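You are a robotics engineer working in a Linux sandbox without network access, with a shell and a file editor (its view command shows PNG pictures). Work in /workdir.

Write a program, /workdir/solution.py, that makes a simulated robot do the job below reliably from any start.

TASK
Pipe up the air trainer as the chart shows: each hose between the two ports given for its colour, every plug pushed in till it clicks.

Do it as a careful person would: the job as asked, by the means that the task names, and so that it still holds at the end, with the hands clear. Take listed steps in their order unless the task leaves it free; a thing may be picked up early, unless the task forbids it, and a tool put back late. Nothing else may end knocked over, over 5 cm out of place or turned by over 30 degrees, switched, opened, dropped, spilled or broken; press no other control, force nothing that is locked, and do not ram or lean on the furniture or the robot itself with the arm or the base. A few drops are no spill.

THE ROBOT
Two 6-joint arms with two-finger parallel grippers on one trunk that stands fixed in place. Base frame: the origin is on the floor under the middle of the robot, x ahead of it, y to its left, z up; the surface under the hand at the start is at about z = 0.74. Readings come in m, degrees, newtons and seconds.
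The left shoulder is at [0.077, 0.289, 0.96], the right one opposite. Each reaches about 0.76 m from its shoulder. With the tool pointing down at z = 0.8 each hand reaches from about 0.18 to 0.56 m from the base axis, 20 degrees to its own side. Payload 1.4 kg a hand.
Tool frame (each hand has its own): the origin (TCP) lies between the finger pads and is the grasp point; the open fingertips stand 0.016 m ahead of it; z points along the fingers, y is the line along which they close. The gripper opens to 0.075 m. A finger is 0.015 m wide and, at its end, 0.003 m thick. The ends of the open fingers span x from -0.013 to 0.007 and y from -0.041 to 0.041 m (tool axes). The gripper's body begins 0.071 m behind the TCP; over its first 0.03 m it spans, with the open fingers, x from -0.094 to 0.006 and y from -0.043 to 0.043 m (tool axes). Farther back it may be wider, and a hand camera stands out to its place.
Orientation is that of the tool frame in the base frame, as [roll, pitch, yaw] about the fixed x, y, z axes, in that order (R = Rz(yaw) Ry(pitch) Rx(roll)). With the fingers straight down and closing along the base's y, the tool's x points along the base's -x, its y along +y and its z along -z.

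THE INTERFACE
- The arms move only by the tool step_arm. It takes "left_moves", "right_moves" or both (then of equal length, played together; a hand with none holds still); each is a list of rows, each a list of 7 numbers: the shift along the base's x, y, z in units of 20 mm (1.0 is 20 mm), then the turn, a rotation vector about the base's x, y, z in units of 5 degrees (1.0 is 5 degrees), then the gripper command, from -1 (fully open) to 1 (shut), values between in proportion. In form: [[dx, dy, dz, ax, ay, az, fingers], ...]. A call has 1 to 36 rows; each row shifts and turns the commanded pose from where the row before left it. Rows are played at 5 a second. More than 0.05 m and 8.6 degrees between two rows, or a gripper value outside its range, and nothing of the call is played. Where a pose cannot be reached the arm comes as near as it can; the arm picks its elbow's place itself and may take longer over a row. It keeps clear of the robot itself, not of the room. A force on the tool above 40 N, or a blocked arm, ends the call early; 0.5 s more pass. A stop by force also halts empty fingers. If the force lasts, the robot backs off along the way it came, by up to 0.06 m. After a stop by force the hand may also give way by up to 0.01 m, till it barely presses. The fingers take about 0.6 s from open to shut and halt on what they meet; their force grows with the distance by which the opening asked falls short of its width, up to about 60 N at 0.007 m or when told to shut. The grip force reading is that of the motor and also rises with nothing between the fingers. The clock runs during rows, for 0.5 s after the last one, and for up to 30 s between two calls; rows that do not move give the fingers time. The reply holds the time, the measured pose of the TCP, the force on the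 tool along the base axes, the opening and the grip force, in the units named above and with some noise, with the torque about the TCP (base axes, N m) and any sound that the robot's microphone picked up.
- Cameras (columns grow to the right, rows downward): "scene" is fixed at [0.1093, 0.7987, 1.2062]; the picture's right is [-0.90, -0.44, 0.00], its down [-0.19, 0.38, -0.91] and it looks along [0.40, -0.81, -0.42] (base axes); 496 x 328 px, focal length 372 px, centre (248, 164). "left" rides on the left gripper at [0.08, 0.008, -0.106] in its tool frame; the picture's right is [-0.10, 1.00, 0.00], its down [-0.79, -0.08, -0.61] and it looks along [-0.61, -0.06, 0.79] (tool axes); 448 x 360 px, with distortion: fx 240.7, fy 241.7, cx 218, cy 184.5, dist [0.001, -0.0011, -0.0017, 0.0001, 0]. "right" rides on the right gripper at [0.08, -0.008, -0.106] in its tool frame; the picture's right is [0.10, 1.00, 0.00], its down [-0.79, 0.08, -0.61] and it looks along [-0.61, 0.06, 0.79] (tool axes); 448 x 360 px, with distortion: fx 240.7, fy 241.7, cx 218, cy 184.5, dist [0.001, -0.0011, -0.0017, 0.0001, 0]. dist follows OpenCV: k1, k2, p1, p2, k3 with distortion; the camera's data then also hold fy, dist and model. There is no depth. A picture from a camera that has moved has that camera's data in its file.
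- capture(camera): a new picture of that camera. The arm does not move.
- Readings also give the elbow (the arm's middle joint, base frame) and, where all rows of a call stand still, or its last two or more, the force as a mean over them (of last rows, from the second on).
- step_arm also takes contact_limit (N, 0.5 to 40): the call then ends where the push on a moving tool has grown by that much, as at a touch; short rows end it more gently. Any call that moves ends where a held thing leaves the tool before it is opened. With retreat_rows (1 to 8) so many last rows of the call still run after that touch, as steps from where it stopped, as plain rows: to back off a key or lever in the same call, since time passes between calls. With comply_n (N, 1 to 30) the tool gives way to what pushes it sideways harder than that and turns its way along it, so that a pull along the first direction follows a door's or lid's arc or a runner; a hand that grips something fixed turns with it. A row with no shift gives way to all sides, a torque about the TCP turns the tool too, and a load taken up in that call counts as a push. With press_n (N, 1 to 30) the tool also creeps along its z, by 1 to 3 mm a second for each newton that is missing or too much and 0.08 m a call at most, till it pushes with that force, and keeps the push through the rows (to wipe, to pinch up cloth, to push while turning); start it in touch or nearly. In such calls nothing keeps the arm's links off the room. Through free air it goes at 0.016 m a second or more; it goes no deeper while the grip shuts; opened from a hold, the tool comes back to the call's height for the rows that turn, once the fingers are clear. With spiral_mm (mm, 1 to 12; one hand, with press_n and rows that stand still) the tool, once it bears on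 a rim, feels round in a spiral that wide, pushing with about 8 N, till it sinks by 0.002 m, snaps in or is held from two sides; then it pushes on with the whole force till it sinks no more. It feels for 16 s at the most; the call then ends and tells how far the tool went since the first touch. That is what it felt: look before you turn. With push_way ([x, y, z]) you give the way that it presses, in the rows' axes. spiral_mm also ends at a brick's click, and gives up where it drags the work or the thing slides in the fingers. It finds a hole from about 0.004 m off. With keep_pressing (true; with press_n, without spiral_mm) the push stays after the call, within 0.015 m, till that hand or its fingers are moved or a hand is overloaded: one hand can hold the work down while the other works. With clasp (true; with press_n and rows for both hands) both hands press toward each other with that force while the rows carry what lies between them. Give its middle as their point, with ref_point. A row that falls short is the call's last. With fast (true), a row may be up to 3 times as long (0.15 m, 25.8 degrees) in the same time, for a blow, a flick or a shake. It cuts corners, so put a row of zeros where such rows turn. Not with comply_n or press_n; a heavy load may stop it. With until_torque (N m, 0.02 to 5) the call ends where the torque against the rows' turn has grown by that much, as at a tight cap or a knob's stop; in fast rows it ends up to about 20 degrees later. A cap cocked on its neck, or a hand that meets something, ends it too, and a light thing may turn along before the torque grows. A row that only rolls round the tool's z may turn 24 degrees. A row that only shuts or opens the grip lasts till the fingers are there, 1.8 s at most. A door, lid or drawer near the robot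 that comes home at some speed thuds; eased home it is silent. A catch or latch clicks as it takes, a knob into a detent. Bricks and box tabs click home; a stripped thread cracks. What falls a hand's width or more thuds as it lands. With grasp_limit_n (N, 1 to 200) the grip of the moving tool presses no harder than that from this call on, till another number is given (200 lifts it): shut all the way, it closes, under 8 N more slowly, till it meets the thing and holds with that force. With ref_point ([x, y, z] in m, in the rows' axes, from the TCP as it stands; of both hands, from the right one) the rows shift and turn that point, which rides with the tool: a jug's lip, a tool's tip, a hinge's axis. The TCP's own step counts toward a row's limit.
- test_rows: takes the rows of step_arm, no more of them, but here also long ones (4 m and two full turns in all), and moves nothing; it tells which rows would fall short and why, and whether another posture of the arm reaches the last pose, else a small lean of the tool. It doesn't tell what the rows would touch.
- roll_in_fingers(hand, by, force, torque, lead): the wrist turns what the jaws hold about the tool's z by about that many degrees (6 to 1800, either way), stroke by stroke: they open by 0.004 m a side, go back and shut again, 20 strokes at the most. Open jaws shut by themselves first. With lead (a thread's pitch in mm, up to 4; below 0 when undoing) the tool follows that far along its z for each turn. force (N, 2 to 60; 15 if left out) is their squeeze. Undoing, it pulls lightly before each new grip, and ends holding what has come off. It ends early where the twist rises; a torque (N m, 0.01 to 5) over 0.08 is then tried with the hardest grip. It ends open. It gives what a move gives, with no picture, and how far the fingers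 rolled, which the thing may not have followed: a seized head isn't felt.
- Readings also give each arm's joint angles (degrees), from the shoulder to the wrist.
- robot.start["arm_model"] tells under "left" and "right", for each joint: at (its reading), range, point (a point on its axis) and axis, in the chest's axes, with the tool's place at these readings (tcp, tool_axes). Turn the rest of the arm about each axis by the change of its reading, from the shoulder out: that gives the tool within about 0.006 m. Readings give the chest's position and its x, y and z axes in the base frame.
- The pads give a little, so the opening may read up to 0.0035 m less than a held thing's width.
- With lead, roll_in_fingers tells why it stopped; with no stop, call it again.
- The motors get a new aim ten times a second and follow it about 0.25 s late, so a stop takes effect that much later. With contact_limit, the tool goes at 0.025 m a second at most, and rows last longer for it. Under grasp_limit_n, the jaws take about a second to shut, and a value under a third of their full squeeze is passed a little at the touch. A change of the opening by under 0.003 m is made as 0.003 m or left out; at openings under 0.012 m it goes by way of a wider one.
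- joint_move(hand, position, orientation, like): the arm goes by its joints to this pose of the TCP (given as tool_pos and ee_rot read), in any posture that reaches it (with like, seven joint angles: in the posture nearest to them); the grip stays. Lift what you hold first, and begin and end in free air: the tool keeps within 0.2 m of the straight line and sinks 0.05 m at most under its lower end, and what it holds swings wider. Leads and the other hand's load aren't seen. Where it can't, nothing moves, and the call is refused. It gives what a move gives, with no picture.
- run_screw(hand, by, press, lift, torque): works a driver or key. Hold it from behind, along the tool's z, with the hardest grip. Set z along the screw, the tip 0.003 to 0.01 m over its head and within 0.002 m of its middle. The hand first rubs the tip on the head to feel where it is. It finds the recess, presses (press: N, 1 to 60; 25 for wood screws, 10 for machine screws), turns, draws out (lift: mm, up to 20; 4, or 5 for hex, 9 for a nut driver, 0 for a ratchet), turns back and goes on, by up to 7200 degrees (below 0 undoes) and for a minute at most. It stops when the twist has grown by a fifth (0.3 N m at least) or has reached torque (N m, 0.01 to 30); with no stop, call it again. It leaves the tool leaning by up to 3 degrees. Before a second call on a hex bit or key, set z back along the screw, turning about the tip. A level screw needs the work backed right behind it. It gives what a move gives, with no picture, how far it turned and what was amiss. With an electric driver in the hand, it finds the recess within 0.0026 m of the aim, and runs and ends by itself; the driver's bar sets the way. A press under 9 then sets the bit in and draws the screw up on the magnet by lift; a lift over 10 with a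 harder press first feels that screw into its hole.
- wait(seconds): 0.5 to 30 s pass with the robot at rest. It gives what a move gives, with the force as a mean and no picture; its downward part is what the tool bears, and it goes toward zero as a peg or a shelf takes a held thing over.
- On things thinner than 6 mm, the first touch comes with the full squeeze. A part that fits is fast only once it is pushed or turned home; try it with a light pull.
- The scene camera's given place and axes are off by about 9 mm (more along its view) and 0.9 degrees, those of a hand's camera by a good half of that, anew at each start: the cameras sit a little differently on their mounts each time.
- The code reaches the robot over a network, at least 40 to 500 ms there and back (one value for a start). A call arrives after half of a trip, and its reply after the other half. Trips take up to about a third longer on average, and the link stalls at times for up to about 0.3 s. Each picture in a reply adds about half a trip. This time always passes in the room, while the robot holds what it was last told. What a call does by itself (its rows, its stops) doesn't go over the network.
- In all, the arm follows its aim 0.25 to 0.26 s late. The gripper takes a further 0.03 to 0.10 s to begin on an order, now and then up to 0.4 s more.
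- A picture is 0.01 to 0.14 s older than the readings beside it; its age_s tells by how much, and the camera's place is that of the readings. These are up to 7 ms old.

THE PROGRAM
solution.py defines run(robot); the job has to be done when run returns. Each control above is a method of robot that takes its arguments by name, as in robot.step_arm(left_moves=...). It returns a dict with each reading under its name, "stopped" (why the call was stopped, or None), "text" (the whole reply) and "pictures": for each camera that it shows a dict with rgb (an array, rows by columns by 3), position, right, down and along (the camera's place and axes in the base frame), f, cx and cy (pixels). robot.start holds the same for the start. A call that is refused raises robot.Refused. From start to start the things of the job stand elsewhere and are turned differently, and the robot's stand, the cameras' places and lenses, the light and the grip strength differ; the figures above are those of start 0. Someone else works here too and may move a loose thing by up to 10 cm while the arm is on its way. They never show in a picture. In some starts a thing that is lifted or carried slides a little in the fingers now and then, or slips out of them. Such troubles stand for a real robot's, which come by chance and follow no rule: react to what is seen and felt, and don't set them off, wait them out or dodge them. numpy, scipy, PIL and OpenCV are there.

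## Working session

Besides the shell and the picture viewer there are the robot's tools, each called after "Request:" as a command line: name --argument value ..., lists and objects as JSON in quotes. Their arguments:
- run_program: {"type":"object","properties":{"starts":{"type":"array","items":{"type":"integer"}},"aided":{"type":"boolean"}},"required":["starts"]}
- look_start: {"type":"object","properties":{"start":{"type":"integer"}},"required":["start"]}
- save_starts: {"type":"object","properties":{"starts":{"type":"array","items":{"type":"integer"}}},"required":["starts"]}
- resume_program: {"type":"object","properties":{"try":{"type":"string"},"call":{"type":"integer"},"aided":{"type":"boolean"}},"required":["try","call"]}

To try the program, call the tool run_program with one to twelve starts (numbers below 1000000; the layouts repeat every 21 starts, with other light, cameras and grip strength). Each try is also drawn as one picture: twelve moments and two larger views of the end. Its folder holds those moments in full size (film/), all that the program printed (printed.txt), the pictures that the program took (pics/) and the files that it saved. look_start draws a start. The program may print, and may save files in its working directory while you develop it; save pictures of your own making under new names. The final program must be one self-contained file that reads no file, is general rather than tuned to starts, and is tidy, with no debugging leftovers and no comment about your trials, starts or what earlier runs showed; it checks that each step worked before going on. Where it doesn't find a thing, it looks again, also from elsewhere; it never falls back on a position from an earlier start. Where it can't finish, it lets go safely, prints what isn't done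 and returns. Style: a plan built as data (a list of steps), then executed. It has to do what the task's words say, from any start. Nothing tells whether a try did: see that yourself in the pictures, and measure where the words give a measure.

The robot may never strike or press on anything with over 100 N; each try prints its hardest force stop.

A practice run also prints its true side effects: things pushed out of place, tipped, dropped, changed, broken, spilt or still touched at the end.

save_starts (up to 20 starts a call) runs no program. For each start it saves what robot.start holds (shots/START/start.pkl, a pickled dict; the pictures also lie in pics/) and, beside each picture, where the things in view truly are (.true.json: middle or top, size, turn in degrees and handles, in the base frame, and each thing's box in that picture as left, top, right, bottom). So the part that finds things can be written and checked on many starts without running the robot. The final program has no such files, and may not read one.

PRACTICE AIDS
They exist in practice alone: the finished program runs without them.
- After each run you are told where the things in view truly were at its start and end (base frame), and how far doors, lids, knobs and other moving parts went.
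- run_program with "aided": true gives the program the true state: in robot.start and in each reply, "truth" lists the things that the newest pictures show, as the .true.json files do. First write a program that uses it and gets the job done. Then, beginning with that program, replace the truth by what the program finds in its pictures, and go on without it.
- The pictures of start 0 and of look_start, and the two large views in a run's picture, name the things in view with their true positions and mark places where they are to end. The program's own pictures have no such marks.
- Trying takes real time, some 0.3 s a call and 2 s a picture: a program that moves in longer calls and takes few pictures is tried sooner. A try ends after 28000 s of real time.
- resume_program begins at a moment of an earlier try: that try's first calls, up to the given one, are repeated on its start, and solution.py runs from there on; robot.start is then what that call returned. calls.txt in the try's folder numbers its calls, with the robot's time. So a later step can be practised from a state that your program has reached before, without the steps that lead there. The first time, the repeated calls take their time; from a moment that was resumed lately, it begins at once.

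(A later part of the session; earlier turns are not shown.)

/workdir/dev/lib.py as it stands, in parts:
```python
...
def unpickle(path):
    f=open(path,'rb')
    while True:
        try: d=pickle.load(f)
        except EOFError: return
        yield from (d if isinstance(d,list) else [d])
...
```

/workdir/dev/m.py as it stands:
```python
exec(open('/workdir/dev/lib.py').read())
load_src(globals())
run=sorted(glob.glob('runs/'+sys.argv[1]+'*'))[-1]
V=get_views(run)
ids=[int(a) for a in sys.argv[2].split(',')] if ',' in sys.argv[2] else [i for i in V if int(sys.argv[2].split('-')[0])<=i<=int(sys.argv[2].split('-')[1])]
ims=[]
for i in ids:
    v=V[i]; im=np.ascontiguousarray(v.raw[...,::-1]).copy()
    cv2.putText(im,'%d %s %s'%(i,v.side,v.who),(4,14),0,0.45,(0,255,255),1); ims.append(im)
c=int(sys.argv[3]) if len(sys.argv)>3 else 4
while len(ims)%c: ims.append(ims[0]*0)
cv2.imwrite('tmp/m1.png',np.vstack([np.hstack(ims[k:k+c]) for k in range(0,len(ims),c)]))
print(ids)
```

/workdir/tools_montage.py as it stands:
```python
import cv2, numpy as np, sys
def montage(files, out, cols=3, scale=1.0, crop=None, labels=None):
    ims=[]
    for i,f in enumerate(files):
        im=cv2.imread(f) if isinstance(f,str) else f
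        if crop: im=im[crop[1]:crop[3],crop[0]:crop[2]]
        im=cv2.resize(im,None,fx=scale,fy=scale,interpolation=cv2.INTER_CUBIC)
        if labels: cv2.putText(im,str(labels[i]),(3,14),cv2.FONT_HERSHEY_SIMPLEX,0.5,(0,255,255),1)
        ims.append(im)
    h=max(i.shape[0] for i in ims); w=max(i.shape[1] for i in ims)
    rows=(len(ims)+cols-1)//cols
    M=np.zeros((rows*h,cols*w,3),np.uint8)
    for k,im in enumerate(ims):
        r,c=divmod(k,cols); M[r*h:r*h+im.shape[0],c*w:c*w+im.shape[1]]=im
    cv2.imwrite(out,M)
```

```bash
cd /workdir && awk '$1>=30 && $1<=238' runs/032_start4215/trace.txt | grep -v -e sight -e '     push' | cut -c1-190
```

```text
38 80s < at_rest [left red] =  R(427 -3 1146 t96 a69 g12.9) <375 12 878 t6> <429 -6 1140 t96>
44 87s < at_rest [left red] =  R(427 -3 1147 t96 a69 g12.9) <375 12 878 t6> <429 -6 1140 t97>
44 87s   hose [372.3, 12.2, 996.7] [-14.0, 14.0, 0.0]
44 87s < side_grasp [left] = [P(381 11 852 az175 el7) P(372 18 887 az-53 el71)] R(427 -3 1147 t96 a69 g12.9) <375 12 878 t6> <429 -6 1140 t97>
51 96s < at_rest [left red] =  R(427 -3 1147 t96 a69 g12.9) <375 12 878 t6> <429 -5 1140 t97>
54 102s < close_on [left] = True L(377 13 875 t7 a66 g14.0) R(427 -3 1147 t96 a69 g12.9) <376 12 878 t6> <429 -5 1140 t97>
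55 102s < take_hanging  = None L(377 13 877 t7 a66 g14.0) R(427 -3 1147 t96 a69 g12.9) <376 12 878 t6> <429 -5 1140 t97>
55 102s > let_hang left right red
58 112s < let_hang  = None L(361 31 1092 t3 a66 g14.0) <361 30 1091 t3> <384 8 889 t20>
58 112s > take_hanging right red
64 118s < at_rest [right red] =  L(360 31 1092 t3 a66 g14.0) <361 30 1092 t3> <383 10 889 t21>
70 126s < at_rest [right red] =  L(360 31 1093 t3 a66 g14.0) <361 29 1093 t3> <382 10 890 t21>
70 126s   hose [385.6, -5.3, 1005.4] [16.0, -4.0, 0.0]
70 126s < side_grasp [right] = [P(385 19 865 az-89 el20) P(381 0 896 az59 el71)] L(360 31 1093 t3 a66 g14.0) <361 29 1093 t3> <382 10 890 t21>
77 135s < at_rest [right red] =  L(360 31 1093 t3 a66 g14.0) <360 29 1093 t3> <382 10 890 t21>
81 142s < close_on [right] = True L(360 31 1093 t4 a66 g14.0) R(386 10 888 t20 a54 g12.9) <360 29 1093 t3> <385 9 889 t21>
82 142s < take_hanging  = None L(360 31 1093 t4 a66 g14.0) R(386 9 890 t20 a54 g12.9) <360 29 1093 t3> <385 9 890 t21>
82 142s < hand_over  = None L(360 31 1093 t4 a66 g14.0) R(386 9 890 t20 a54 g12.9) <360 29 1093 t3> <385 9 890 t21>
82 142s > plug_in red main valve PILOT
82 142s < approach [left main valve PILOT] = -52 L(360 31 1093 t4 a66 g14.0) R(386 9 890 t20 a54 g12.9) <360 29 1093 t3> <385 9 890 t21>
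82 142s < standby [right red] = P(564 -84 908 az25 el54) L(360 31 1093 t4 a66 g14.0) R(386 9 890 t20 a54 g12.9) <360 29 1093 t3> <385 9 890 t21>
86 150s < line_up [left red] = None L(580 74 834 t0 a66 g14.0) R(567 -81 899 t1 a54 g12.9) <580 74 835 t1> <565 -80 899 t1>
88 152s < line_up [left red] = None L(580 75 830 t0 a66 g14.0) R(567 -81 898 t1 a54 g12.9) <579 74 831 t1> <565 -80 899 t1>
89 152s < tip_offset [left main valve PILOT] = [-1.9, 5.0, 3.6] L(580 75 830 t0 a66 g14.0) R(567 -81 898 t1 a54 g12.9) <579 74 831 t1> <565 -80 899 t1>
91 156s < tip_offset [left main valve PILOT] = [-0.4, 1.8, -1.2] L(581 72 825 t0 a66 g14.0) R(567 -81 898 t1 a54 g12.9) <580 70 826 t1> <565 -80 899 t1>
93 161s < tip_offset [left main valve PILOT] = [0.7, 0.3, -0.3] L(582 70 826 t1 a66 g14.0) R(567 -81 898 t1 a54 g12.9) <581 69 827 t1> <564 -80 899 t1>
95 165s < tip_offset [left main valve PILOT] = [3.6, -2.1, -0.2] L(585 68 826 t1 a66 g14.0) R(568 -81 898 t1 a54 g12.9) <584 67 827 t2> <565 -80 898 t1>
97 170s < tip_offset [left main valve PILOT] = [5.6, -5.6, -0.2] L(587 64 826 t2 a66 g14.0) R(568 -81 898 t1 a54 g12.9) <585 63 827 t2> <565 -80 898 t1>
97 170s < feel_in [left main valve PILOT] = False L(587 64 826 t2 a66 g14.0) R(568 -81 898 t1 a54 g12.9) <585 63 827 t2> <565 -80 898 t1>
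98 170s < tip_offset [left main valve PILOT] = [5.7, -5.7, -0.3] L(587 64 826 t2 a66 g14.0) R(568 -81 898 t1 a54 g12.9) <585 63 827 t2> <565 -80 898 t1>
98 170s < pull_out [left main valve PILOT] = True L(587 64 826 t2 a66 g14.0) R(568 -81 898 t1 a54 g12.9) <585 63 827 t2> <565 -80 898 t1>
103 177s < line_up [left red] = None L(586 70 838 t1 a66 g14.0) R(568 -81 898 t1 a54 g12.9) <583 66 839 t1> <565 -80 898 t1>
107 181s < line_up [left red] = None L(583 70 829 t0 a66 g14.0) R(568 -81 898 t1 a54 g12.9) <581 67 830 t1> <565 -80 898 t1>
108 181s < tip_offset [left main valve PILOT] = [0.7, -1.8, 2.6] L(583 69 829 t0 a66 g14.0) R(568 -81 898 t1 a54 g12.9) <581 67 830 t1> <565 -80 898 t1>
110 186s < tip_offset [left main valve PILOT] = [5.9, -0.3, -0.3] L(588 70 826 t1 a66 g14.0) R(568 -81 898 t1 a54 g12.9) <586 69 827 t1> <565 -80 898 t1>
112 190s < tip_offset [left main valve PILOT] = [3.3, -2.5, -0.2] L(585 67 827 t1 a66 g14.0) R(568 -81 898 t1 a54 g12.9) <584 66 827 t2> <565 -81 898 t1>
114 194s < tip_offset [left main valve PILOT] = [4.4, -3.5, -0.3] L(586 66 826 t1 a66 g14.0) R(568 -81 898 t1 a54 g12.9) <584 65 827 t2> <565 -81 898 t1>
116 199s < tip_offset [left main valve PILOT] = [4.5, -6.8, -0.3] L(587 63 826 t1 a66 g14.0) R(568 -81 898 t1 a54 g12.9) <585 62 827 t1> <565 -81 897 t1>
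118 203s < tip_offset [left main valve PILOT] = [3.5, -8.7, -4.2] L(586 61 822 t0 a66 g14.0) R(568 -81 897 t1 a54 g12.9) <584 60 823 t1> <565 -81 897 t1>
118 203s < feel_in [left main valve PILOT] = False L(586 61 822 t0 a66 g14.0) R(568 -81 897 t1 a54 g12.9) <584 60 823 t1> <565 -81 897 t1>
119 203s < tip_offset [left main valve PILOT] = [3.3, -8.7, -4.2] L(586 61 822 t1 a66 g14.0) R(568 -81 897 t1 a54 g12.9) <584 60 823 t1> <565 -81 897 t1>
121 207s < push [left] = True L(599 57 838 t1 a66 g14.0) R(568 -81 897 t1 a54 g12.9) <597 55 838 t1> <565 -81 897 t1>
122 207s < tip_offset [left main valve PILOT] = [14.3, -13.4, 8.1] L(598 57 837 t1 a66 g14.0) R(568 -81 897 t1 a54 g12.9) <595 55 836 t1> <565 -81 897 t1>
122 207s < pull_out [left main valve PILOT] = True L(598 57 837 t1 a66 g14.0) R(568 -81 897 t1 a54 g12.9) <595 55 836 t1> <565 -81 897 t1>
126 213s < line_up [left red] = None L(576 77 834 t0 a66 g14.0) R(568 -81 897 t1 a54 g12.9) <574 75 836 t1> <565 -81 897 t1>
130 217s < line_up [left red] = None L(578 78 830 t0 a66 g14.0) R(568 -81 897 t1 a54 g12.9) <576 76 832 t1> <565 -81 897 t1>
131 217s < tip_offset [left main valve PILOT] = [-4.3, 7.3, 4.7] L(578 77 831 t1 a66 g14.0) R(568 -81 897 t1 a54 g12.9) <576 76 832 t1> <565 -81 897 t1>
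133 221s < tip_offset [left main valve PILOT] = [-5.7, 8.4, -0.2] L(577 78 826 t1 a66 g14.0) R(568 -82 897 t1 a54 g12.9) <576 77 827 t1> <565 -81 897 t1>
135 226s < tip_offset [left main valve PILOT] = [-2.4, 8.4, -0.3] L(580 78 826 t0 a66 g14.0) R(568 -81 897 t1 a54 g12.9) <579 77 827 t1> <565 -81 897 t1>
137 230s < tip_offset [left main valve PILOT] = [-1.8, 8.7, -0.2] L(580 78 826 t1 a66 g14.0) R(568 -82 897 t1 a54 g12.9) <579 77 827 t2> <565 -81 897 t1>
139 235s < tip_offset [left main valve PILOT] = [-2.4, 8.2, 0.3] L(579 77 826 t3 a66 g14.0) R(568 -81 897 t1 a54 g12.9) <578 76 827 t3> <565 -81 897 t1>
141 239s < tip_offset [left main valve PILOT] = [-1.6, 8.4, 0.5] L(579 78 827 t4 a66 g14.0) R(568 -82 897 t1 a54 g12.9) <578 76 828 t4> <565 -81 897 t1>
143 244s < tip_offset [left main valve PILOT] = [-2.7, 7.6, 0.9] L(578 76 827 t5 a66 g14.0) R(568 -81 897 t1 a54 g12.9) <577 75 828 t6> <565 -81 897 t1>
145 248s < tip_offset [left main valve PILOT] = [-16.1, -6.1, -3.9] L(566 65 823 t2 a66 g14.0) R(568 -82 897 t1 a54 g12.9) <565 62 823 t2> <565 -81 897 t1>
145 248s < feel_in [left main valve PILOT] = False L(566 65 823 t2 a66 g14.0) R(568 -82 897 t1 a54 g12.9) <565 62 823 t2> <565 -81 897 t1>
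146 248s < tip_offset [left main valve PILOT] = [-16.0, -6.1, -3.9] L(565 64 823 t2 a66 g14.0) R(568 -82 897 t1 a54 g12.9) <565 62 823 t2> <565 -81 897 t1>
148 252s < push [left] = True L(582 61 838 t2 a66 g14.0) R(568 -81 897 t1 a54 g12.9) <581 59 839 t2> <565 -81 897 t1>
149 252s < tip_offset [left main valve PILOT] = [-1.8, -8.5, 8.0] L(582 61 838 t2 a66 g14.0) R(568 -81 897 t1 a54 g12.9) <578 60 835 t1> <565 -81 897 t1>
149 252s < pull_out [left main valve PILOT] = True L(582 61 838 t2 a66 g14.0) R(568 -81 897 t1 a54 g12.9) <578 60 835 t1> <565 -81 897 t1>
153 257s < line_up [left red] = None L(587 66 834 t0 a66 g14.0) R(568 -82 897 t1 a54 g12.9) <586 65 836 t1> <566 -81 897 t1>
155 259s < line_up [left red] = None L(586 65 829 t0 a66 g14.0) R(568 -82 897 t1 a54 g12.9) <585 64 831 t1> <566 -81 897 t1>
156 259s < tip_offset [left main valve PILOT] = [4.4, -4.5, 3.3] L(587 66 830 t0 a66 g14.0) R(568 -82 897 t1 a54 g12.9) <585 64 831 t1> <566 -81 897 t1>
158 264s < tip_offset [left main valve PILOT] = [6.2, -5.9, -0.3] L(588 65 826 t1 a66 g14.0) R(568 -81 897 t1 a54 g12.9) <587 63 827 t0> <566 -81 897 t1>
160 268s < tip_offset [left main valve PILOT] = [3.2, -8.6, -4.2] L(586 61 823 t0 a66 g14.0) R(568 -82 897 t1 a54 g12.9) <584 60 823 t1> <566 -81 897 t1>
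160 268s < feel_in [left main valve PILOT] = False L(586 61 823 t0 a66 g14.0) R(568 -82 897 t1 a54 g12.9) <584 60 823 t1> <566 -81 897 t1>
161 268s < tip_offset [left main valve PILOT] = [3.1, -8.6, -4.2] L(586 61 823 t0 a66 g14.0) R(568 -82 897 t1 a54 g12.9) <584 60 823 t1> <566 -81 897 t1>
163 272s < push [left] = True L(598 57 835 t1 a66 g14.0) R(568 -82 897 t1 a54 g12.9) <597 56 836 t1> <566 -81 897 t1>
164 272s < tip_offset [left main valve PILOT] = [15.3, -12.2, 6.4] L(599 57 835 t1 a66 g14.0) R(568 -82 897 t1 a54 g12.9) <596 57 834 t0> <566 -81 897 t1>
164 272s < pull_out [left main valve PILOT] = True L(599 57 835 t1 a66 g14.0) R(568 -82 897 t1 a54 g12.9) <596 57 834 t0> <566 -81 897 t1>
169 279s < line_up [left red] = None L(581 72 836 t0 a66 g14.0) R(568 -82 897 t1 a54 g12.9) <578 69 838 t1> <566 -81 897 t1>
172 282s < line_up [left red] = None L(581 72 830 t0 a66 g14.0) R(568 -82 897 t1 a54 g12.9) <579 70 832 t1> <566 -81 897 t1>
173 282s < tip_offset [left main valve PILOT] = [-1.5, 1.6, 4.5] L(580 72 831 t0 a66 g14.0) R(568 -82 897 t1 a54 g12.9) <579 70 832 t1> <566 -81 897 t1>
175 287s < tip_offset [left main valve PILOT] = [0.6, 1.2, -0.5] L(583 71 826 t0 a66 g14.0) R(568 -82 898 t1 a54 g12.9) <582 70 827 t1> <566 -81 898 t1>
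177 291s < tip_offset [left main valve PILOT] = [1.0, 1.0, -0.3] L(583 71 826 t1 a66 g14.0) R(568 -82 898 t1 a54 g12.9) <582 70 827 t1> <566 -81 898 t1>
179 296s < tip_offset [left main valve PILOT] = [0.9, 0.2, -0.3] L(583 70 826 t1 a66 g14.0) R(568 -82 898 t1 a54 g12.9) <582 69 827 t1> <566 -81 898 t1>
181 300s < tip_offset [left main valve PILOT] = [1.3, -0.1, -0.3] L(583 70 826 t1 a66 g14.0) R(568 -82 898 t1 a54 g12.9) <582 69 827 t1> <566 -81 898 t1>
183 304s < tip_offset [left main valve PILOT] = [7.2, -6.1, -1.0] L(589 64 826 t2 a66 g14.0) R(569 -81 898 t1 a54 g12.9) <587 63 826 t2> <566 -82 898 t1>
183 304s < feel_in [left main valve PILOT] = False L(589 64 826 t2 a66 g14.0) R(569 -81 898 t1 a54 g12.9) <587 63 826 t2> <566 -82 898 t1>
184 304s < tip_offset [left main valve PILOT] = [7.1, -6.0, -1.0] L(589 64 826 t2 a66 g14.0) R(569 -81 898 t1 a54 g12.9) <587 63 826 t2> <566 -82 898 t1>
184 304s < pull_out [left main valve PILOT] = True L(589 64 826 t2 a66 g14.0) R(569 -81 898 t1 a54 g12.9) <587 63 826 t2> <566 -82 898 t1>
186 309s > let_hang right left red
189 316s < let_hang  = None R(362 -29 1095 t16 a54 g12.9) <346 -10 894 t30> <360 -27 1095 t17>
189 316s X plug_in the red plug did not go into main valve PILOT R(362 -29 1095 t16 a54 g12.9) <346 -10 894 t30> <360 -27 1095 t17>
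189 316s > hand_over red
192 324s > take_hanging left red
201 335s < at_rest [left red] =  R(372 -32 1098 t16 a54 g12.9) <350 -14 897 t28> <370 -30 1099 t17>
207 343s < at_rest [left red] =  R(372 -32 1098 t16 a54 g12.9) <350 -14 897 t28> <370 -30 1099 t17>
207 343s   hose [347.2, 5.3, 1011.1] [6.0, 2.0, 0.0]
207 343s < side_grasp [left] = [P(356 -26 874 az105 el27) P(349 -3 902 az-70 el81)] R(372 -32 1098 t16 a54 g12.9) <350 -14 897 t28> <370 -30 1099 t17>
214 352s < at_rest [left red] =  R(372 -32 1098 t16 a54 g12.9) <350 -14 897 t28> <370 -30 1099 t17>
217 357s < close_on [left] = True L(351 -16 895 t27 a54 g12.9) R(372 -32 1098 t16 a54 g12.9) <350 -14 897 t28> <370 -30 1099 t17>
218 357s < take_hanging  = None L(350 -16 896 t27 a54 g12.9) R(372 -32 1098 t16 a54 g12.9) <350 -14 897 t28> <370 -30 1099 t17>
218 357s < hand_over  = None L(350 -16 896 t27 a54 g12.9) R(372 -32 1098 t16 a54 g12.9) <350 -14 897 t28> <370 -30 1099 t17>
218 357s > plug_in red main valve PILOT
218 357s < approach [left main valve PILOT] = -48 L(350 -16 896 t27 a54 g12.9) R(372 -32 1098 t16 a54 g12.9) <350 -14 897 t28> <370 -30 1099 t17>
218 357s < standby [right red] = P(565 -82 908 az25 el54) L(350 -16 896 t27 a54 g12.9) R(372 -32 1098 t16 a54 g12.9) <350 -14 897 t28> <370 -30 1099 t17>
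223 368s < line_up [left red] = None L(581 73 835 t0 a54 g12.9) R(568 -80 899 t1 a54 g12.9) <581 71 836 t6> <565 -79 899 t1>
227 372s < line_up [left red] = None L(579 73 829 t0 a54 g12.9) R(568 -80 898 t1 a54 g12.9) <580 71 829 t6> <565 -79 899 t1>
228 372s < tip_offset [left main valve PILOT] = [-3.1, 4.6, 1.8] L(579 74 828 t0 a54 g12.9) R(568 -80 898 t1 a54 g12.9) <580 71 829 t6> <565 -79 899 t1>
230 376s < tip_offset [left main valve PILOT] = [-4.7, 5.1, -4.5] L(578 75 822 t1 a54 g12.9) R(568 -80 898 t1 a54 g12.9) <578 72 823 t6> <565 -79 898 t1>
230 376s < feel_in [left main valve PILOT] = True L(578 75 822 t1 a54 g12.9) R(568 -80 898 t1 a54 g12.9) <578 72 823 t6> <565 -79 898 t1>
231 376s < tip_offset [left main valve PILOT] = [-4.7, 5.0, -4.5] L(578 75 822 t1 a54 g12.9) R(568 -80 898 t1 a54 g12.9) <578 72 823 t6> <565 -79 898 t1>
233 382s < push [left] = True L(579 74 817 t1 a54 g12.9) R(568 -80 898 t1 a54 g12.9) <579 72 820 t5> <565 -79 898 t1>
234 382s < tip_offset [left main valve PILOT] = [-3.8, 4.4, -7.4] L(579 74 819 t1 a54 g12.9) R(568 -80 898 t1 a54 g12.9) <579 72 820 t5> <565 -79 898 t1>
236 386s    ! play ['heard: snap'] 
236 386s < push [left] = True L(580 72 813 t5 a54 g12.9) R(568 -80 898 t1 a54 g12.9) <580 70 813 t1> <565 -80 898 t1>
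236 386s < sink [left main valve PILOT] = True L(580 72 813 t5 a54 g12.9) R(568 -80 898 t1 a54 g12.9) <580 70 813 t1> <565 -80 898 t1>
237 389s < release [left] = None R(568 -80 897 t1 a54 g12.9) <580 70 813 t1> <565 -80 898 t1>
237 389s < plug_in  = None R(568 -80 897 t1 a54 g12.9) <580 70 813 t1> <565 -80 898 t1>
237 389s > press_home red main valve PILOT
238 391s < press_home  = None R(568 -81 897 t1 a54 g12.9) <580 70 813 t1> <565 -80 898 t1>
238 391s > plug_in red button OUT
238 391s < approach [right button OUT] = 40 R(568 -81 897 t1 a54 g12.9) <580 70 813 t1> <565 -80 898 t1>
```

```bash
cd /workdir && cat dev/sinks.py dev/tug.py | head -60; python3 dev/m.py 032_start4209 304,307,309,311,313,316,325,328 4
```

```text
import sys,glob,re,numpy as np
P={"supply A": (45, 170), "supply B": (-45, 170), "button IN": (-55, 85), "button OUT": (-55, -5),"cylinder IN": (-55, -85), "main valve PILOT": (50, 20), "main valve IN": (50, -35),"main valve OUT": (50, -90)}
for f in sorted(sum((glob.glob('/workdir/runs/%s*/trace.txt'%a) for a in sys.argv[1:]),[])):
    run=f.split('/')[-2]; seq=[]
    for l in open(f):
        m=re.search(r'< approach \[(\w+) (.*?)\] = (\S+)',l)
        if m: side,port,az=m.group(1),m.group(2),np.radians(float(m.group(3))); fw=np.array([np.cos(az),np.sin(az)]); sw=np.array([-fw[1],fw[0]])
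        m=re.search(r'< tip_offset .*? = (\[.*?\])',l)
        if m and re.search(side[0].upper()+r'\((\S+) (\S+) (\S+)',l):
            t=np.array(eval(m.group(1))); T=np.array([[float(x) for x in g] for g in re.findall(r'<(\S+) (\S+) (\S+) t',l)])
            if not len(T): continue
            ports=np.array([[530+P[port][0],y+P[port][1]] for y in (-50,0,50,100)])
            b=np.array([float(x) for x in re.search(side[0].upper()+r'\((\S+) (\S+) (\S+)',l).groups()])
            k=np.linalg.norm(T-b,axis=1).argmin(); tr=T[k]; d=tr[:2]-ports; d=d[np.linalg.norm(d,axis=1).argmin()]
            tilt=(re.findall(r'<\S+ \S+ \S+ t(\d+)',l)+['0'])[k]
            seq.append('%4.1f,%4.1f,%4.1f(%2.0f,%2.0f,%2.0f t%s)'%(t[:2]@fw,t[:2]@sw,t[2],d@fw,d@sw,tr[2]-827,tilt))
        if '< feel_in' in l: seq=seq[-1:]
        if '< sink' in l: print(run,'%4s %s %-6s %s'%(l.split()[0],side[0],port[-6:],'T' if 'True' in l else 'F'),' '.join(seq))
import sys,glob,re,pickle,os,numpy as np
for f in sorted(sum((glob.glob('/workdir/runs/%s*/trace.txt'%a) for a in sys.argv[1:]),[])):
    d=os.path.dirname(f)
    if not os.path.exists(d+'/log.pkl'): continue
    log=pickle.load(open(d+'/log.pkl','rb')); out=[]
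    for l in open(f):
        m=re.search(r'< standby \[(\w+) (\w+)\] = (P\(.*?\))',l)
        if m: side,col,P=m.groups(); pend=True
        if '> press_home' in l: a=int(l.split()[0])
        if '< close_on' in l: ang=re.findall(r' a(\d+) ',l)
        if ('< press_home' in l or 'X press_home' in l) and pend:
            pend=False; b=int(l.split()[0]); R=[r for n,k,r in log[a:b+1] if n!='capture']
            p=np.array([r[side+'_tool_pos'] for r in R]); F=np.array([r[side+'_contact_force'] for r in R])
            out.append('%s %2.0fmm %2.0fN a%s'%(col[0],np.linalg.norm(p-p[0],axis=1).max()*1e3,np.linalg.norm(F-F[0],axis=1).max(),'/'.join(ang)))
    print(d.split('/')[-1].ljust(15),' | '.join(out))
[304, 307, 309, 311, 313, 316, 325, 328]
```

View /workdir/tmp/m1.png

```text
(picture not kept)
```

```bash
cd /workdir && awk '$1>=303 && $1<=313' runs/032_start4209/trace.txt | grep -v -e '     push' | cut -c1-150; python3 dev/sinks.py 026 027 029 031 032 > tmp/sinks.txt; wc -l tmp/sinks.txt; grep -E ' F ' tmp/sinks.txt | cut -c1-260
```

```text
303 449s   sight left 0.60 175 ok [0.6, 0.2, -0.4] [ 0.1  0.  -0. ] left [0.2, 0.5, -0.2] [ 0.1  0.  -0. ]
303 449s < tip_offset [left supply A] = [0.5, 0.7, -3.5] L(577 170 823 t0 a66 g14.0) <580 -35 812 t1> <575 170 823 t0>
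303 449s < feel_in [left supply A] = True L(577 170 823 t0 a66 g14.0) <580 -35 812 t1> <575 170 823 t0>
304 449s   sight left 0.60 172 ok [0.1, 0.1, -0.1] [ 0.  0. -0.] left [0.0, 0.2, -0.1] [ 0.1  0.  -0. ]
304 449s < tip_offset [left supply A] = [0.5, 0.7, -3.5] L(577 170 823 t0 a66 g14.0) <580 -35 812 t1> <575 170 823 t0>
306 454s < push [left] = True L(578 174 817 t1 a66 g14.0) <580 -35 812 t1> <575 170 818 t1>
307 454s < tip_offset [left supply A] = [1.5, 3.9, -9.2] L(578 174 817 t1 a66 g14.0) <580 -35 812 t1> <575 170 818 t1>
309 456s < tip_offset [left supply A] = [2.4, 4.9, -9.6] L(579 175 817 t2 a66 g14.0) <580 -35 812 t1> <576 171 818 t2>
311 458s   sight left 0.65 159 ok [0.6, -0.0, -0.4] [ 0.  -0.1  0. ] left [0.3, 0.2, -0.1] [ 0.  -0.1 -0. ]
311 458s < tip_offset [left supply A] = [0.3, 0.8, -8.9] L(577 170 818 t1 a66 g14.0) <580 -35 812 t1> <575 170 818 t1>
312 459s < sink [left supply A] = False L(578 174 817 t1 a66 g14.0) <580 -35 812 t1> <575 170 818 t0>
313 459s < tip_offset [left supply A] = [1.9, 4.3, -9.4] L(578 174 817 t1 a66 g14.0) <580 -35 812 t1> <575 170 818 t0>
526 tmp/sinks.txt
026_start1075  462 l der IN F  1.1, 0.5,-3.0( 0, 0,-3 t0) -0.8, 0.1,-0.3(-3, 0, 0 t3) -19.9, 2.4,-8.6(-18, 1,-9 t4) -20.8, 9.4,-10.1(-19, 9,-10 t5) -21.3,-10.7,-7.5(-20,-11,-7 t5)
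026_start2101  423 r ve OUT F -9.9, 3.1,-8.2(-9, 3,-9 t3) -15.0, 4.4,-9.2(-16, 5,-10 t0) -18.6, 7.1,-9.3(-19, 8,-10 t1) -19.1,-2.5,-9.4(-19,-2,-10 t1)
026_start220  443 r ve OUT F  4.8, 8.2,-9.4( 8, 8,-10 t1)  6.1, 7.9,-9.6( 8, 8,-10 t1)  8.2, 8.3,-9.6(10, 9,-10 t2) 11.2, 1.3,-9.7(12, 1,-10 t2)
026_start220  618 l der IN F  1.4, 0.1,-2.9( 1, 1,-4 t2)  1.1,35.3, 3.3(32,-5, 3 t2) -10.9,82.2,-1.6(21,42,-2 t3) -34.2,147.2,-21.3(24,67,-22 t6) -32.0,155.8,-18.3(26,75,-19 t7) -33.8,134.6,-23.2(24,54,-24 t7)
026_start43  367 r ve OUT F  0.3,-0.5,-3.8(-1, 1,-4 t1) -0.1,-0.6,-4.0(-1, 1,-4 t3) -9.4, 1.8, 0.4(-8, 3, 0 t2) -35.8, 7.7,-16.7(-35, 9,-17 t3) -39.4,18.5,-20.6(-40,19,-21 t3) -35.2,-3.0,-11.8( 7,26,-12 t4)
026_start434  479 l der IN F -0.1,-0.1,-2.9( 0, 0,-3 t0) -4.4,-0.4,-0.8(-4,-1,-1 t7) -10.3,-0.3,-0.1(-8,-1, 0 t2) -34.9, 1.2,-16.1(-36, 1,-16 t7) -36.6, 7.3,-18.7(-7,-33,-18 t7) -36.4,-12.7,-17.0(-36,-13,-17 t7)
026_start434  517 l der IN F -3.1,-0.0,-4.2(-2,-0,-3 t5) -6.9,-0.4,-2.1(-6,-1,-1 t11) -9.5,-0.6,-0.9(-7,-1, 0 t7) -29.0,-0.3,-12.0(-29,-0,-10 t13) -29.6,-0.0,-12.0(-30, 0,-10 t13) -33.4,-13.9,-17.0(-33,-14,-16 t12)
026_start49  222 r lve IN F -7.0, 4.6,-10.1(-11, 4,-10 t2) -6.7, 4.4,-9.9(-11, 5,-10 t1) -7.1, 5.5,-9.8(-12, 7,-10 t2) -7.8,-0.6,-9.9(-13,-0,-10 t1)
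026_start6313  560 r ton IN F -0.5,-0.3,-3.1( 0, 0,-3 t0) -1.7,-0.4,-0.7(-2,-1,-1 t3) -18.0,-2.4,-7.5(-15,-2,-8 t4) -23.2,-3.0,-9.7(-25,-3,-10 t5) -23.7, 1.6,-9.8(-26, 2,-10 t5) -22.6,-6.6,-9.7(-24,-7,-10 t6)
026_start6313  628 r ton IN F -8.9,-1.0,-8.2(-11,-1,-10 t17) -12.0,-1.7,-7.9(-16,-2,-10 t14) -18.5,-2.4,-8.3(-20,-2,-11 t18) -27.0, 5.4,-16.3(-28, 5,-18 t21) -28.7,-6.6,-19.4(-29,-7,-22 t21)
026_start6313  698 r ton IN F -2.7, 3.8,-7.8(-5, 4,-10 t18) -4.9, 3.3,-7.7(-9, 3,-10 t14) -8.5, 2.7,-8.3(-11, 3,-11 t17) -9.8, 5.5,-8.2(-12, 6,-11 t17) -8.8,-0.3,-8.2(-11,-1,-11 t18)
026_start6313  727 r ton IN F -10.1,-0.5,-8.2(-13, 0,-11 t17) -12.6,-1.0,-7.8(-18,-1,-10 t14) -16.8,-1.7,-8.3(-19,-1,-11 t18) -23.9, 2.0,-15.1(-25, 3,-17 t20) -27.2,-4.4,-19.6(-28,-5,-22 t21)
027_start108  145 r on OUT F -1.4,-0.5,-3.6( 0, 0,-3 t1) -1.4,-0.5,-3.6( 0, 0,-3 t1) -1.6,-0.4,-3.3(-1, 1,-3 t2) -2.4,-0.2,-1.8( 0, 0,-1 t2) -6.5, 0.9,-0.4(-7, 2, 0 t5) -8.9, 1.4,-0.0(-4, 1, 0 t7)
027_start108  191 r on OUT F -1.6,-0.4,-3.3(-1, 1,-3 t2) -1.6,-0.4,-3.3(-1, 1,-3 t2) -3.3, 0.1,-0.4(-3, 1, 0 t2) -7.8, 2.6,-0.1(-5, 3, 0 t3)
027_start108  213 r on OUT F -1.4,-0.5,-3.9( 0, 0,-4 t1) -1.4,-0.5,-3.9( 0, 0,-4 t1) -2.0,-0.2,-1.7(-1,-0,-1 t2) -3.4, 0.1,-0.4(-1, 1, 0 t2) -17.5, 3.2,-6.0(-17, 4,-6 t3)
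027_start108  765 l pply B F  0.8, 0.3,-3.4( 1,-1,-4 t1)  0.9, 0.2,-3.4( 1,-1,-4 t1)  0.3, 0.5,-1.0( 0, 0,-2 t1) -2.4,-0.6, 0.6(-1,-1, 0 t5) -17.2,-1.5,-2.6(-19,-1,-3 t1)
027_start108  786 l pply B F  0.9, 0.3,-3.2( 0, 0,-4 t1)  0.9, 0.3,-3.2( 0, 0,-4 t1) -0.9, 0.9, 0.5(-1, 0, 0 t0) -5.8, 1.4, 0.8(-5, 1, 0 t5)
027_start108  825 l pply B F  2.4, 0.7,-0.0( 1,-0,-1 t1)  2.5, 0.8,-0.1( 1,-0,-1 t1) -0.3, 0.2,-0.1(-1,-1,-1 t1) -4.6,-0.4, 0.7(-4,-0, 0 t5)
027_start1758   99 l  PILOT F  0.1, 0.3,-3.5( 0, 0,-3 t1)  0.0, 0.2,-3.5( 0, 0,-3 t1)  0.0, 0.4,-8.5( 0, 0,-8 t1)  0.0, 0.2,-7.2(-0, 1,-7 t3)  0.0, 0.2,-4.6(-1,-1,-5 t2)
027_start1990  395 l pply A F -6.3,-0.4, 0.0(-9, 0,-1 t2) -6.3,-0.4, 0.0(-9, 0,-1 t2) -11.0,-4.3,-9.3(-13,-5,-10 t4)
027_start1990  735 l pply B F -1.6, 0.4,-4.1(-1, 0,-4 t4) -1.6, 0.4,-4.1(-1, 0,-4 t4) -1.7, 0.3,-3.8(-1, 0,-4 t3) -2.3, 0.2,-1.5(-1,-1,-1 t1) -1.9, 0.2,-1.8(-4,-0,-2 t8) -9.0,-1.4, 0.1(-5,-2, 0 t5)
027_start220  144 r on OUT F -2.4,-0.1,-4.4(-1,-0,-4 t3) -2.4,-0.1,-4.4(-1,-0,-4 t3) -2.5,-0.1,-4.6(-1,-0,-4 t3) -4.1, 0.2,-0.9(-1,-0,-1 t1) -4.6, 0.3,-0.5(-5, 0, 0 t7) -61.2, 2.5,-32.0(-22,41,-31 t7)
027_start220  173 r on OUT F -2.7,-0.1,-4.2(-1,-1,-4 t2) -2.5,-0.1,-4.2(-1,-1,-4 t2) -2.8,-0.1,-4.6(-1,-0,-4 t3) -7.8, 0.8,-0.2(-5, 0, 0 t1) -12.1, 0.7,-0.8(-13, 0, 0 t7)
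027_start220  195 r on OUT F -2.9,-0.0,-3.1(-1,-0,-3 t4) -3.0,-0.1,-3.1(-1,-0,-3 t4) -3.6, 0.0,-1.7(-2, 1,-1 t4) -11.8, 0.6,-0.3(-9, 1, 0 t1)
027_start220  217 r on OUT F -3.0,-0.1,-3.8(-1,-0,-3 t3) -3.0,-0.1,-3.8(-1,-0,-3 t3) -3.0,-0.1,-4.1(-1,-0,-4 t4) -7.7, 0.0,-0.2(-4,-0, 0 t2) -9.9,-0.2,-0.4(-10,-1, 0 t8)
027_start220  369 r on OUT F -4.0,-0.1,-3.4(-1, 1,-3 t2) -4.0,-0.1,-3.4(-1, 1,-3 t2) -5.8, 0.2,-0.5(-4, 0, 0 t4) -22.9, 0.8,-5.7(-17, 1,-6 t3)
027_start220  414 r on OUT F -4.2,-0.2,-4.2(-1,-0,-4 t3) -4.3,-0.1,-4.1(-1,-0,-4 t3) -5.4, 0.1,-1.3(-2, 1,-1 t3) -21.7, 0.9,-6.4(-16, 1,-6 t4)
027_start220  443 r on OUT F -4.2,-0.0,-4.1(-1,-1,-4 t2) -4.1,-0.1,-4.1(-1,-1,-4 t2) -4.1,-0.1,-4.9(-1,-0,-5 t3) -5.0, 0.1,-1.4(-1,-1,-1 t1) -4.8,-0.1,-1.8(-4,-0,-1 t8) -13.7,-0.9, 0.4(-8,-1, 0 t5)
027_start220  602 r on OUT F -3.0,-0.1,-3.0( 1, 0,-3 t3) -3.0,-0.1,-3.0( 1, 0,-3 t3) -3.3,-0.1,-3.5( 1,-1,-4 t2) -3.6,-0.1,-1.7( 2,-1,-2 t6) -3.1,-0.1,-4.1(-1,-0,-4 t3) -5.3,-0.4, 0.5( 2,-1,-1 t9) -7.0,-0.7, 0.2(-6,-1, 0 t6) -25.5,-0.0,-9.7(-20,-0,-10 t5)
027_start220  637 r on OUT F  7.4, 1.4,-3.4(11, 1,-4 t2)  7.4, 1.4,-3.4(11, 1,-4 t2)  7.2, 1.6,-3.9(11, 1,-4 t2)  6.2, 4.2,-3.1(12, 5,-4 t6)  6.1, 4.7,-3.4( 9, 4,-4 t3) -12.8, 8.5,-8.9(-5, 8,-10 t11)
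027_start220 1162 r ton IN F -1.1, 0.0,-3.7( 0, 0,-4 t1) -1.1, 0.0,-3.7( 0, 0,-4 t1) -1.9, 0.1,-3.9(-1, 1,-4 t2) -2.5, 0.1,-2.8( 0, 0,-3 t1) -4.6,-0.0,-1.6(-4, 1,-2 t9) -8.6, 0.2,-3.6(-2, 1,-4 t4)
027_start220 1188 r ton IN F  2.0,-1.4,-3.2( 6,-1,-2 t11)  2.0,-1.4,-3.2( 6,-1,-2 t11)  0.6,-2.2,-1.9( 4,-2, 0 t12) -4.3,-2.1,-1.3( 1,-2, 0 t8)
027_start220 1234 r ton IN F  2.8,-1.3,-5.9( 7,-2,-4 t12)  2.7,-1.3,-6.1( 7,-2,-4 t11)  2.1,-2.2,-5.7( 5,-2,-4 t13) -0.6,-2.5,-4.2( 5,-2,-3 t12) -1.3,-2.7,-3.5( 0,-3,-1 t21) -5.4,-2.7,-6.3( 4,-2,-5 t16)
027_start325  176 r on OUT F -0.8,-0.3,-3.9( 0, 0,-4 t0) -0.7,-0.3,-3.9( 0, 0,-4 t0) -0.9,-0.3,-4.0( 0, 0,-4 t0) -2.9, 0.1,-0.1(-1, 1, 0 t4) -3.5, 0.5, 0.1(-4, 1, 0 t4) -56.5, 5.1,-31.6(-19,44,-31 t10)
027_start325  208 r on OUT F -0.8,-0.4,-3.8( 0, 0,-4 t0) -0.9,-0.3,-3.8( 0, 0,-4 t0) -0.9,-0.3,-4.4( 0, 0,-4 t1) -2.1, 0.0,-1.0( 1, 1,-1 t4) -0.9,-0.3,-4.0(-2, 1,-4 t4) -7.1,-0.2, 0.3(-3,-0, 0 t8)
027_start325  249 r on OUT F -1.0,-0.4,-3.1( 0, 0,-3 t1) -1.0,-0.4,-3.1( 0, 0,-3 t1) -1.0,-0.4,-3.4( 0, 0,-3 t1) -2.6, 0.1,-0.7(-1, 1,-1 t3) -2.6, 0.1,-0.5(-4, 0, 0 t5) -58.4, 2.9,-34.9(-21,41,-34 t9)
027_start5301  326 l pply A F -1.3, 0.3,-3.4( 0, 0,-4 t1) -1.3, 0.3,-3.4( 0, 0,-4 t1) -1.4, 0.3,-5.3( 1,-0,-6 t2) -1.6, 0.4,-4.2( 2, 1,-5 t6) -2.1, 1.0,-0.6(-2, 1,-1 t3) -5.8, 2.1, 1.3(-1, 2, 0 t10) -22.4, 0.3,-9.8(-23,-0,-10 t5)
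027_start5301  467 r ve OUT F -2.4,-0.4,-3.0(-1, 1,-3 t2) -2.4,-0.4,-3.0(-1, 1,-3 t2) -2.6,-0.3,-4.3(-1, 1,-5 t1) -5.1, 0.9, 0.4(-2, 1, 0 t3) -12.8, 1.2,-0.1(-12, 2, 0 t4)
027_start6376  154 r on OUT F -0.3,-0.4,-4.0( 0, 0,-4 t0) -0.3,-0.4,-4.0( 0, 0,-4 t0) -0.4,-0.5,-3.6( 0, 0,-4 t0) -2.8,-0.7, 0.1(-1,-1, 0 t4) -4.1,-0.7, 0.2(-6,-0, 0 t4) -62.3,-4.0,-34.0(-24,35,-34 t10)
027_start6376  179 r on OUT F -0.2,-0.4,-3.5( 0, 0,-3 t1) -0.2,-0.4,-3.5( 0, 0,-3 t1) -1.1,-0.4,-1.3(-1,-1,-1 t1) -18.2,-0.7,-5.9(-15,-1,-6 t6)
027_start6376  208 r on OUT F -0.2,-0.4,-3.4( 0, 0,-3 t0) -0.2,-0.4,-3.4( 0, 0,-3 t0) -1.1,-0.5,-1.3(-1,-0,-1 t1) -18.2,-1.0,-5.7(-15,-1,-6 t6)
027_start6376  233 r on OUT F -0.3,-0.4,-3.5( 0, 0,-3 t1) -0.2,-0.4,-3.5( 0, 0,-3 t1) -0.5,-0.4,-3.1( 0, 0,-3 t1) -6.7,-0.5,-0.3(-4,-0, 0 t1)
027_start6376  393 r on OUT F -1.0,-0.4,-3.1( 0, 0,-3 t0) -1.0,-0.4,-3.1( 0, 0,-3 t0) -2.0,-0.4,-1.2(-1,-0,-1 t1) -10.2,-0.8,-0.0(-7,-1, 0 t4)
027_start6376  413 r on OUT F -1.0,-0.4,-3.9( 0, 0,-4 t1) -1.0,-0.4,-3.9( 0, 0,-4 t1) -2.2,-0.4,-1.0(-1,-0,-1 t1) -9.5,-0.7,-0.1(-7,-1, 0 t3)
027_start6376  442 r on OUT F -1.0,-0.4,-3.7( 0, 0,-3 t0) -1.0,-0.4,-3.7( 0, 0,-3 t0) -1.2,-0.4,-2.8(-1,-1,-3 t2) -6.3,-0.7,-0.1(-4,-0, 0 t3) -7.8,-0.6,-0.2(-8,-1, 0 t5)
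027_start6376  461 r on OUT F -1.0,-0.4,-3.2( 0, 0,-3 t0) -1.0,-0.4,-3.2( 0, 0,-3 t0) -1.2,-0.4,-2.5(-1,-0,-2 t2) -7.0,-0.7,-0.0(-4,-0, 0 t3)
027_start6376  661 r on OUT F -2.6,-0.4,-3.1( 0, 0,-3 t1) -2.5,-0.4,-3.1( 0, 0,-3 t1) -2.8,-0.4,-3.0( 0, 0,-3 t1) -4.1,-0.4,-0.6( 0, 0,-1 t4) -4.2,-0.2,-0.8(-4, 0,-1 t5) -26.2,-1.2,-9.8(-20,-0,-10 t8)
027_start6376 1239 l pply B F -1.1, 0.2,-3.7( 0, 0,-4 t1) -1.1, 0.2,-3.7( 0, 0,-4 t1) -2.1, 0.5,-0.8(-1, 1,-1 t0) -8.2,-1.6, 0.7(-5,-2, 0 t5)
029_start2123  301 r lve IN F -4.0, 2.1,-7.0(-15, 3,-9 t2) -3.9, 2.1,-7.0(-15, 3,-9 t2) -3.2, 2.4,-7.6(-15, 3,-10 t1) -2.3, 2.6,-8.5(-13, 3,-10 t5) -3.3, 4.4,-8.3(-14, 5,-10 t4) -1.7,-7.9,-8.4(-12,-8,-10 t5)
031_start3001  217 r on OUT F -6.9, 2.2,-4.4( 6, 3,-4 t11) -7.1, 2.1,-4.4( 6, 3,-4 t11) -6.4, 1.7,-9.0( 7, 2,-8 t12) -7.7, 9.8,-10.1( 6,10,-9 t12) -7.2, 4.8,-9.5( 6, 4,-9 t13)
031_start3001  242 r on OUT F  3.0, 1.0,-9.5(17, 1,-9 t11)  3.7, 1.1,-9.0(18, 1,-8 t11)  2.9, 1.1,-11.2(15, 1,-10 t13)  3.1, 7.6,-11.3(16, 8,-10 t13)  2.9,-5.1,-11.3(16,-6,-10 t13)
031_start3001  267 r on OUT F -5.0, 1.5,-7.0( 8, 2,-6 t11) -4.1, 1.3,-6.1(10, 2,-5 t11) -5.7, 1.5,-11.2( 7, 2,-10 t13) -5.7, 7.5,-11.2( 7, 8,-10 t13) -5.6,-7.4,-11.1( 7,-7,-10 t13)
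031_start3004  304 r on OUT F  6.6,-0.3,-2.0( 4,-0,-4 t9)  6.6,-0.3,-2.0( 4,-0,-4 t9)  6.7,-0.4,-2.8( 3, 0,-4 t9)  5.6,-0.4,-2.9( 4, 0,-5 t12)  6.2,-0.2,-5.7( 1, 0,-8 t3) -1.2,-0.4,-7.0( 1, 0,-8 t2)
031_start3011  525 r ton IN F  1.3,-0.2,-2.5( 2,-1,-4 t5)  1.3,-0.2,-2.5( 2,-1,-4 t5)  1.0,-0.2,-5.9( 1, 0,-7 t5) -1.8,-0.2,-5.8( 1, 0,-7 t4) -0.9,-0.0,-7.9(-1,-0,-9 t4) -5.2,-0.2,-7.8( 1,-1,-9 t2)
031_start3011  567 r ton IN F  5.0, 1.7,-4.8( 8, 2,-5 t7)  5.0, 1.7,-4.8( 8, 2,-5 t7)  5.7, 0.9,-9.8( 9, 2,-10 t7)  4.4,10.7,-9.8( 8,11,-10 t7)  5.7, 2.3,-9.9( 8, 2,-10 t8)
032_start4209  312 l pply A F -0.1, 0.9,-3.5( 0, 0,-4 t0) -0.1, 0.9,-3.5( 0, 0,-4 t0) -1.4, 4.0,-9.2( 0, 0,-9 t1) -1.3, 5.3,-9.6( 0, 1,-9 t2) -0.3, 0.8,-8.9( 0, 0,-9 t1)
032_start4209  348 l pply A F  1.1, 0.9,-4.7( 1, 1,-5 t1)  1.0, 1.0,-4.7( 1, 1,-5 t1)  0.8, 0.8,-9.0( 1, 1,-9 t1) -0.1, 3.6,-9.5( 1, 1,-9 t2)  1.4,-1.2,-8.8( 1,-1,-9 t1)
032_start4209  710 r ton IN F  7.1, 1.8,-3.0(11, 2,-3 t2)  7.1, 1.8,-3.0(11, 2,-3 t2)  7.2, 2.0,-4.2(11, 2,-4 t3)  7.9, 0.4,-8.8(14, 1,-9 t7)  8.0,11.3,-9.9(14,12,-10 t7)  9.4,-2.9,-10.0(14,-3,-10 t7)
032_start4210  342 l pply A F -5.2,-2.1,-7.5(-10,-2,-9 t6) -4.7,-1.9,-7.0(-10,-2,-9 t6) -5.4,-2.4,-7.8(-12,-3,-10 t5) -4.7,-2.0,-8.1(-9,-3,-10 t9) -4.2, 7.0,-8.2(-9, 7,-10 t9) -4.0,-4.0,-8.0(-8,-6,-10 t9)
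```

```bash
cd /workdir && cat dev/t_share.py | head -40; cat > dev/t_nofit.py <<'E'
exec(open('/workdir/dev/lib.py').read())
from collections import Counter
for run in sorted(sum((glob.glob('runs/%s*'%a) for a in sys.argv[1:]),[])):
    n=0; miss=[]
    for d in unpickle(run+'/views.pkl'):
        if d['who'] in('look<tip_offset','look<line_up','look<straddle'):
            n+=1
            if d['trainer'] is None: miss.append('%d%s%s'%(d['i'],d['side'][0],d['colour'][0]))
    print(run,n,' '.join(miss))
E
python3 dev/t_nofit.py 029 031 032
```

```text
exec(open('/workdir/dev/lib.py').read()); load_src(globals())
import collections
for run in sorted(glob.glob('runs/'+sys.argv[1]+'*')):
    if not os.path.exists(run+'/views.pkl'): continue
    V=get_views(run); C=collections.Counter(); out=[]
    for i,v in V.items():
        if not v.who.startswith('look'): continue
        w=v.who[5:]; C[w,v.trainer is None]+=1
        if v.trainer is None and w in('tip_offset','line_up','straddle'):
            image = cv2.GaussianBlur(contrasts(v.rgb), (0, 0), 0.6); guess=v.camera.inv()*v.board
            fits=[TRAINER.refine([(v, image, ORIGIN)], pose, [0.03] * 3 + [0.08] * 3, (8, 6, 4, 3, 2, 2)) for pose in TRAINER.search(v, image, guess, 36)]
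            if not fits: out.append('%d:none'%i); continue
            f=max(fits,key=lambda f:f.share*f.count**.5); d=(f.pose.inv()).offset_to(guess.inv())
            out.append('%d:%.2f/%d(%.0fmm %.1f)'%(i,f.share,f.count,norm(d[:3])*1e3,np.degrees(norm(d[3:]))))
    print(run,{w:'%d/%d'%(C[w,True],C[w,True]+C[w,False]) for w,_ in C}); print('    ',' '.join(out))
runs/029_start108 90 
runs/029_start2100 104 
runs/029_start2123 127 
runs/029_start2147 98 
runs/029_start2169 91 
runs/029_start2195 102 
runs/029_start220 93 
runs/029_start2217 119 
runs/029_start2244 104 
runs/029_start2267 93 
runs/029_start2277 89 
runs/029_start6376 78 
runs/031_start3001 137 
runs/031_start3002 99 
runs/031_start3003 93 
runs/031_start3004 157 
runs/031_start3005 53 
runs/031_start3006 127 632rg
runs/031_start3007 102 
runs/031_start3008 65 257lb 259lb 261lb 262lb 269lb
runs/031_start3009 115 295rb
runs/031_start3010 113 
runs/031_start3011 134 
runs/031_start6376 105 
runs/032_start4209 165 307lb 309lb 313lb 316lb 319lb 322lb 328lb 343lb 345lb 347lb 349lb 352lb 355lb 358lb 367lb 378lb 379lb 422lb
runs/032_start4210 141 390lb 427lb 436lb
runs/032_start4211 105 
runs/032_start4212 91 
runs/032_start4213 102 
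runs/032_start4214 91 
runs/032_start4215 137 
runs/032_start4216 104 
runs/032_start4217 97 
runs/032_start4218 105 
runs/032_start4219 105 
runs/032_start4220 88 
```

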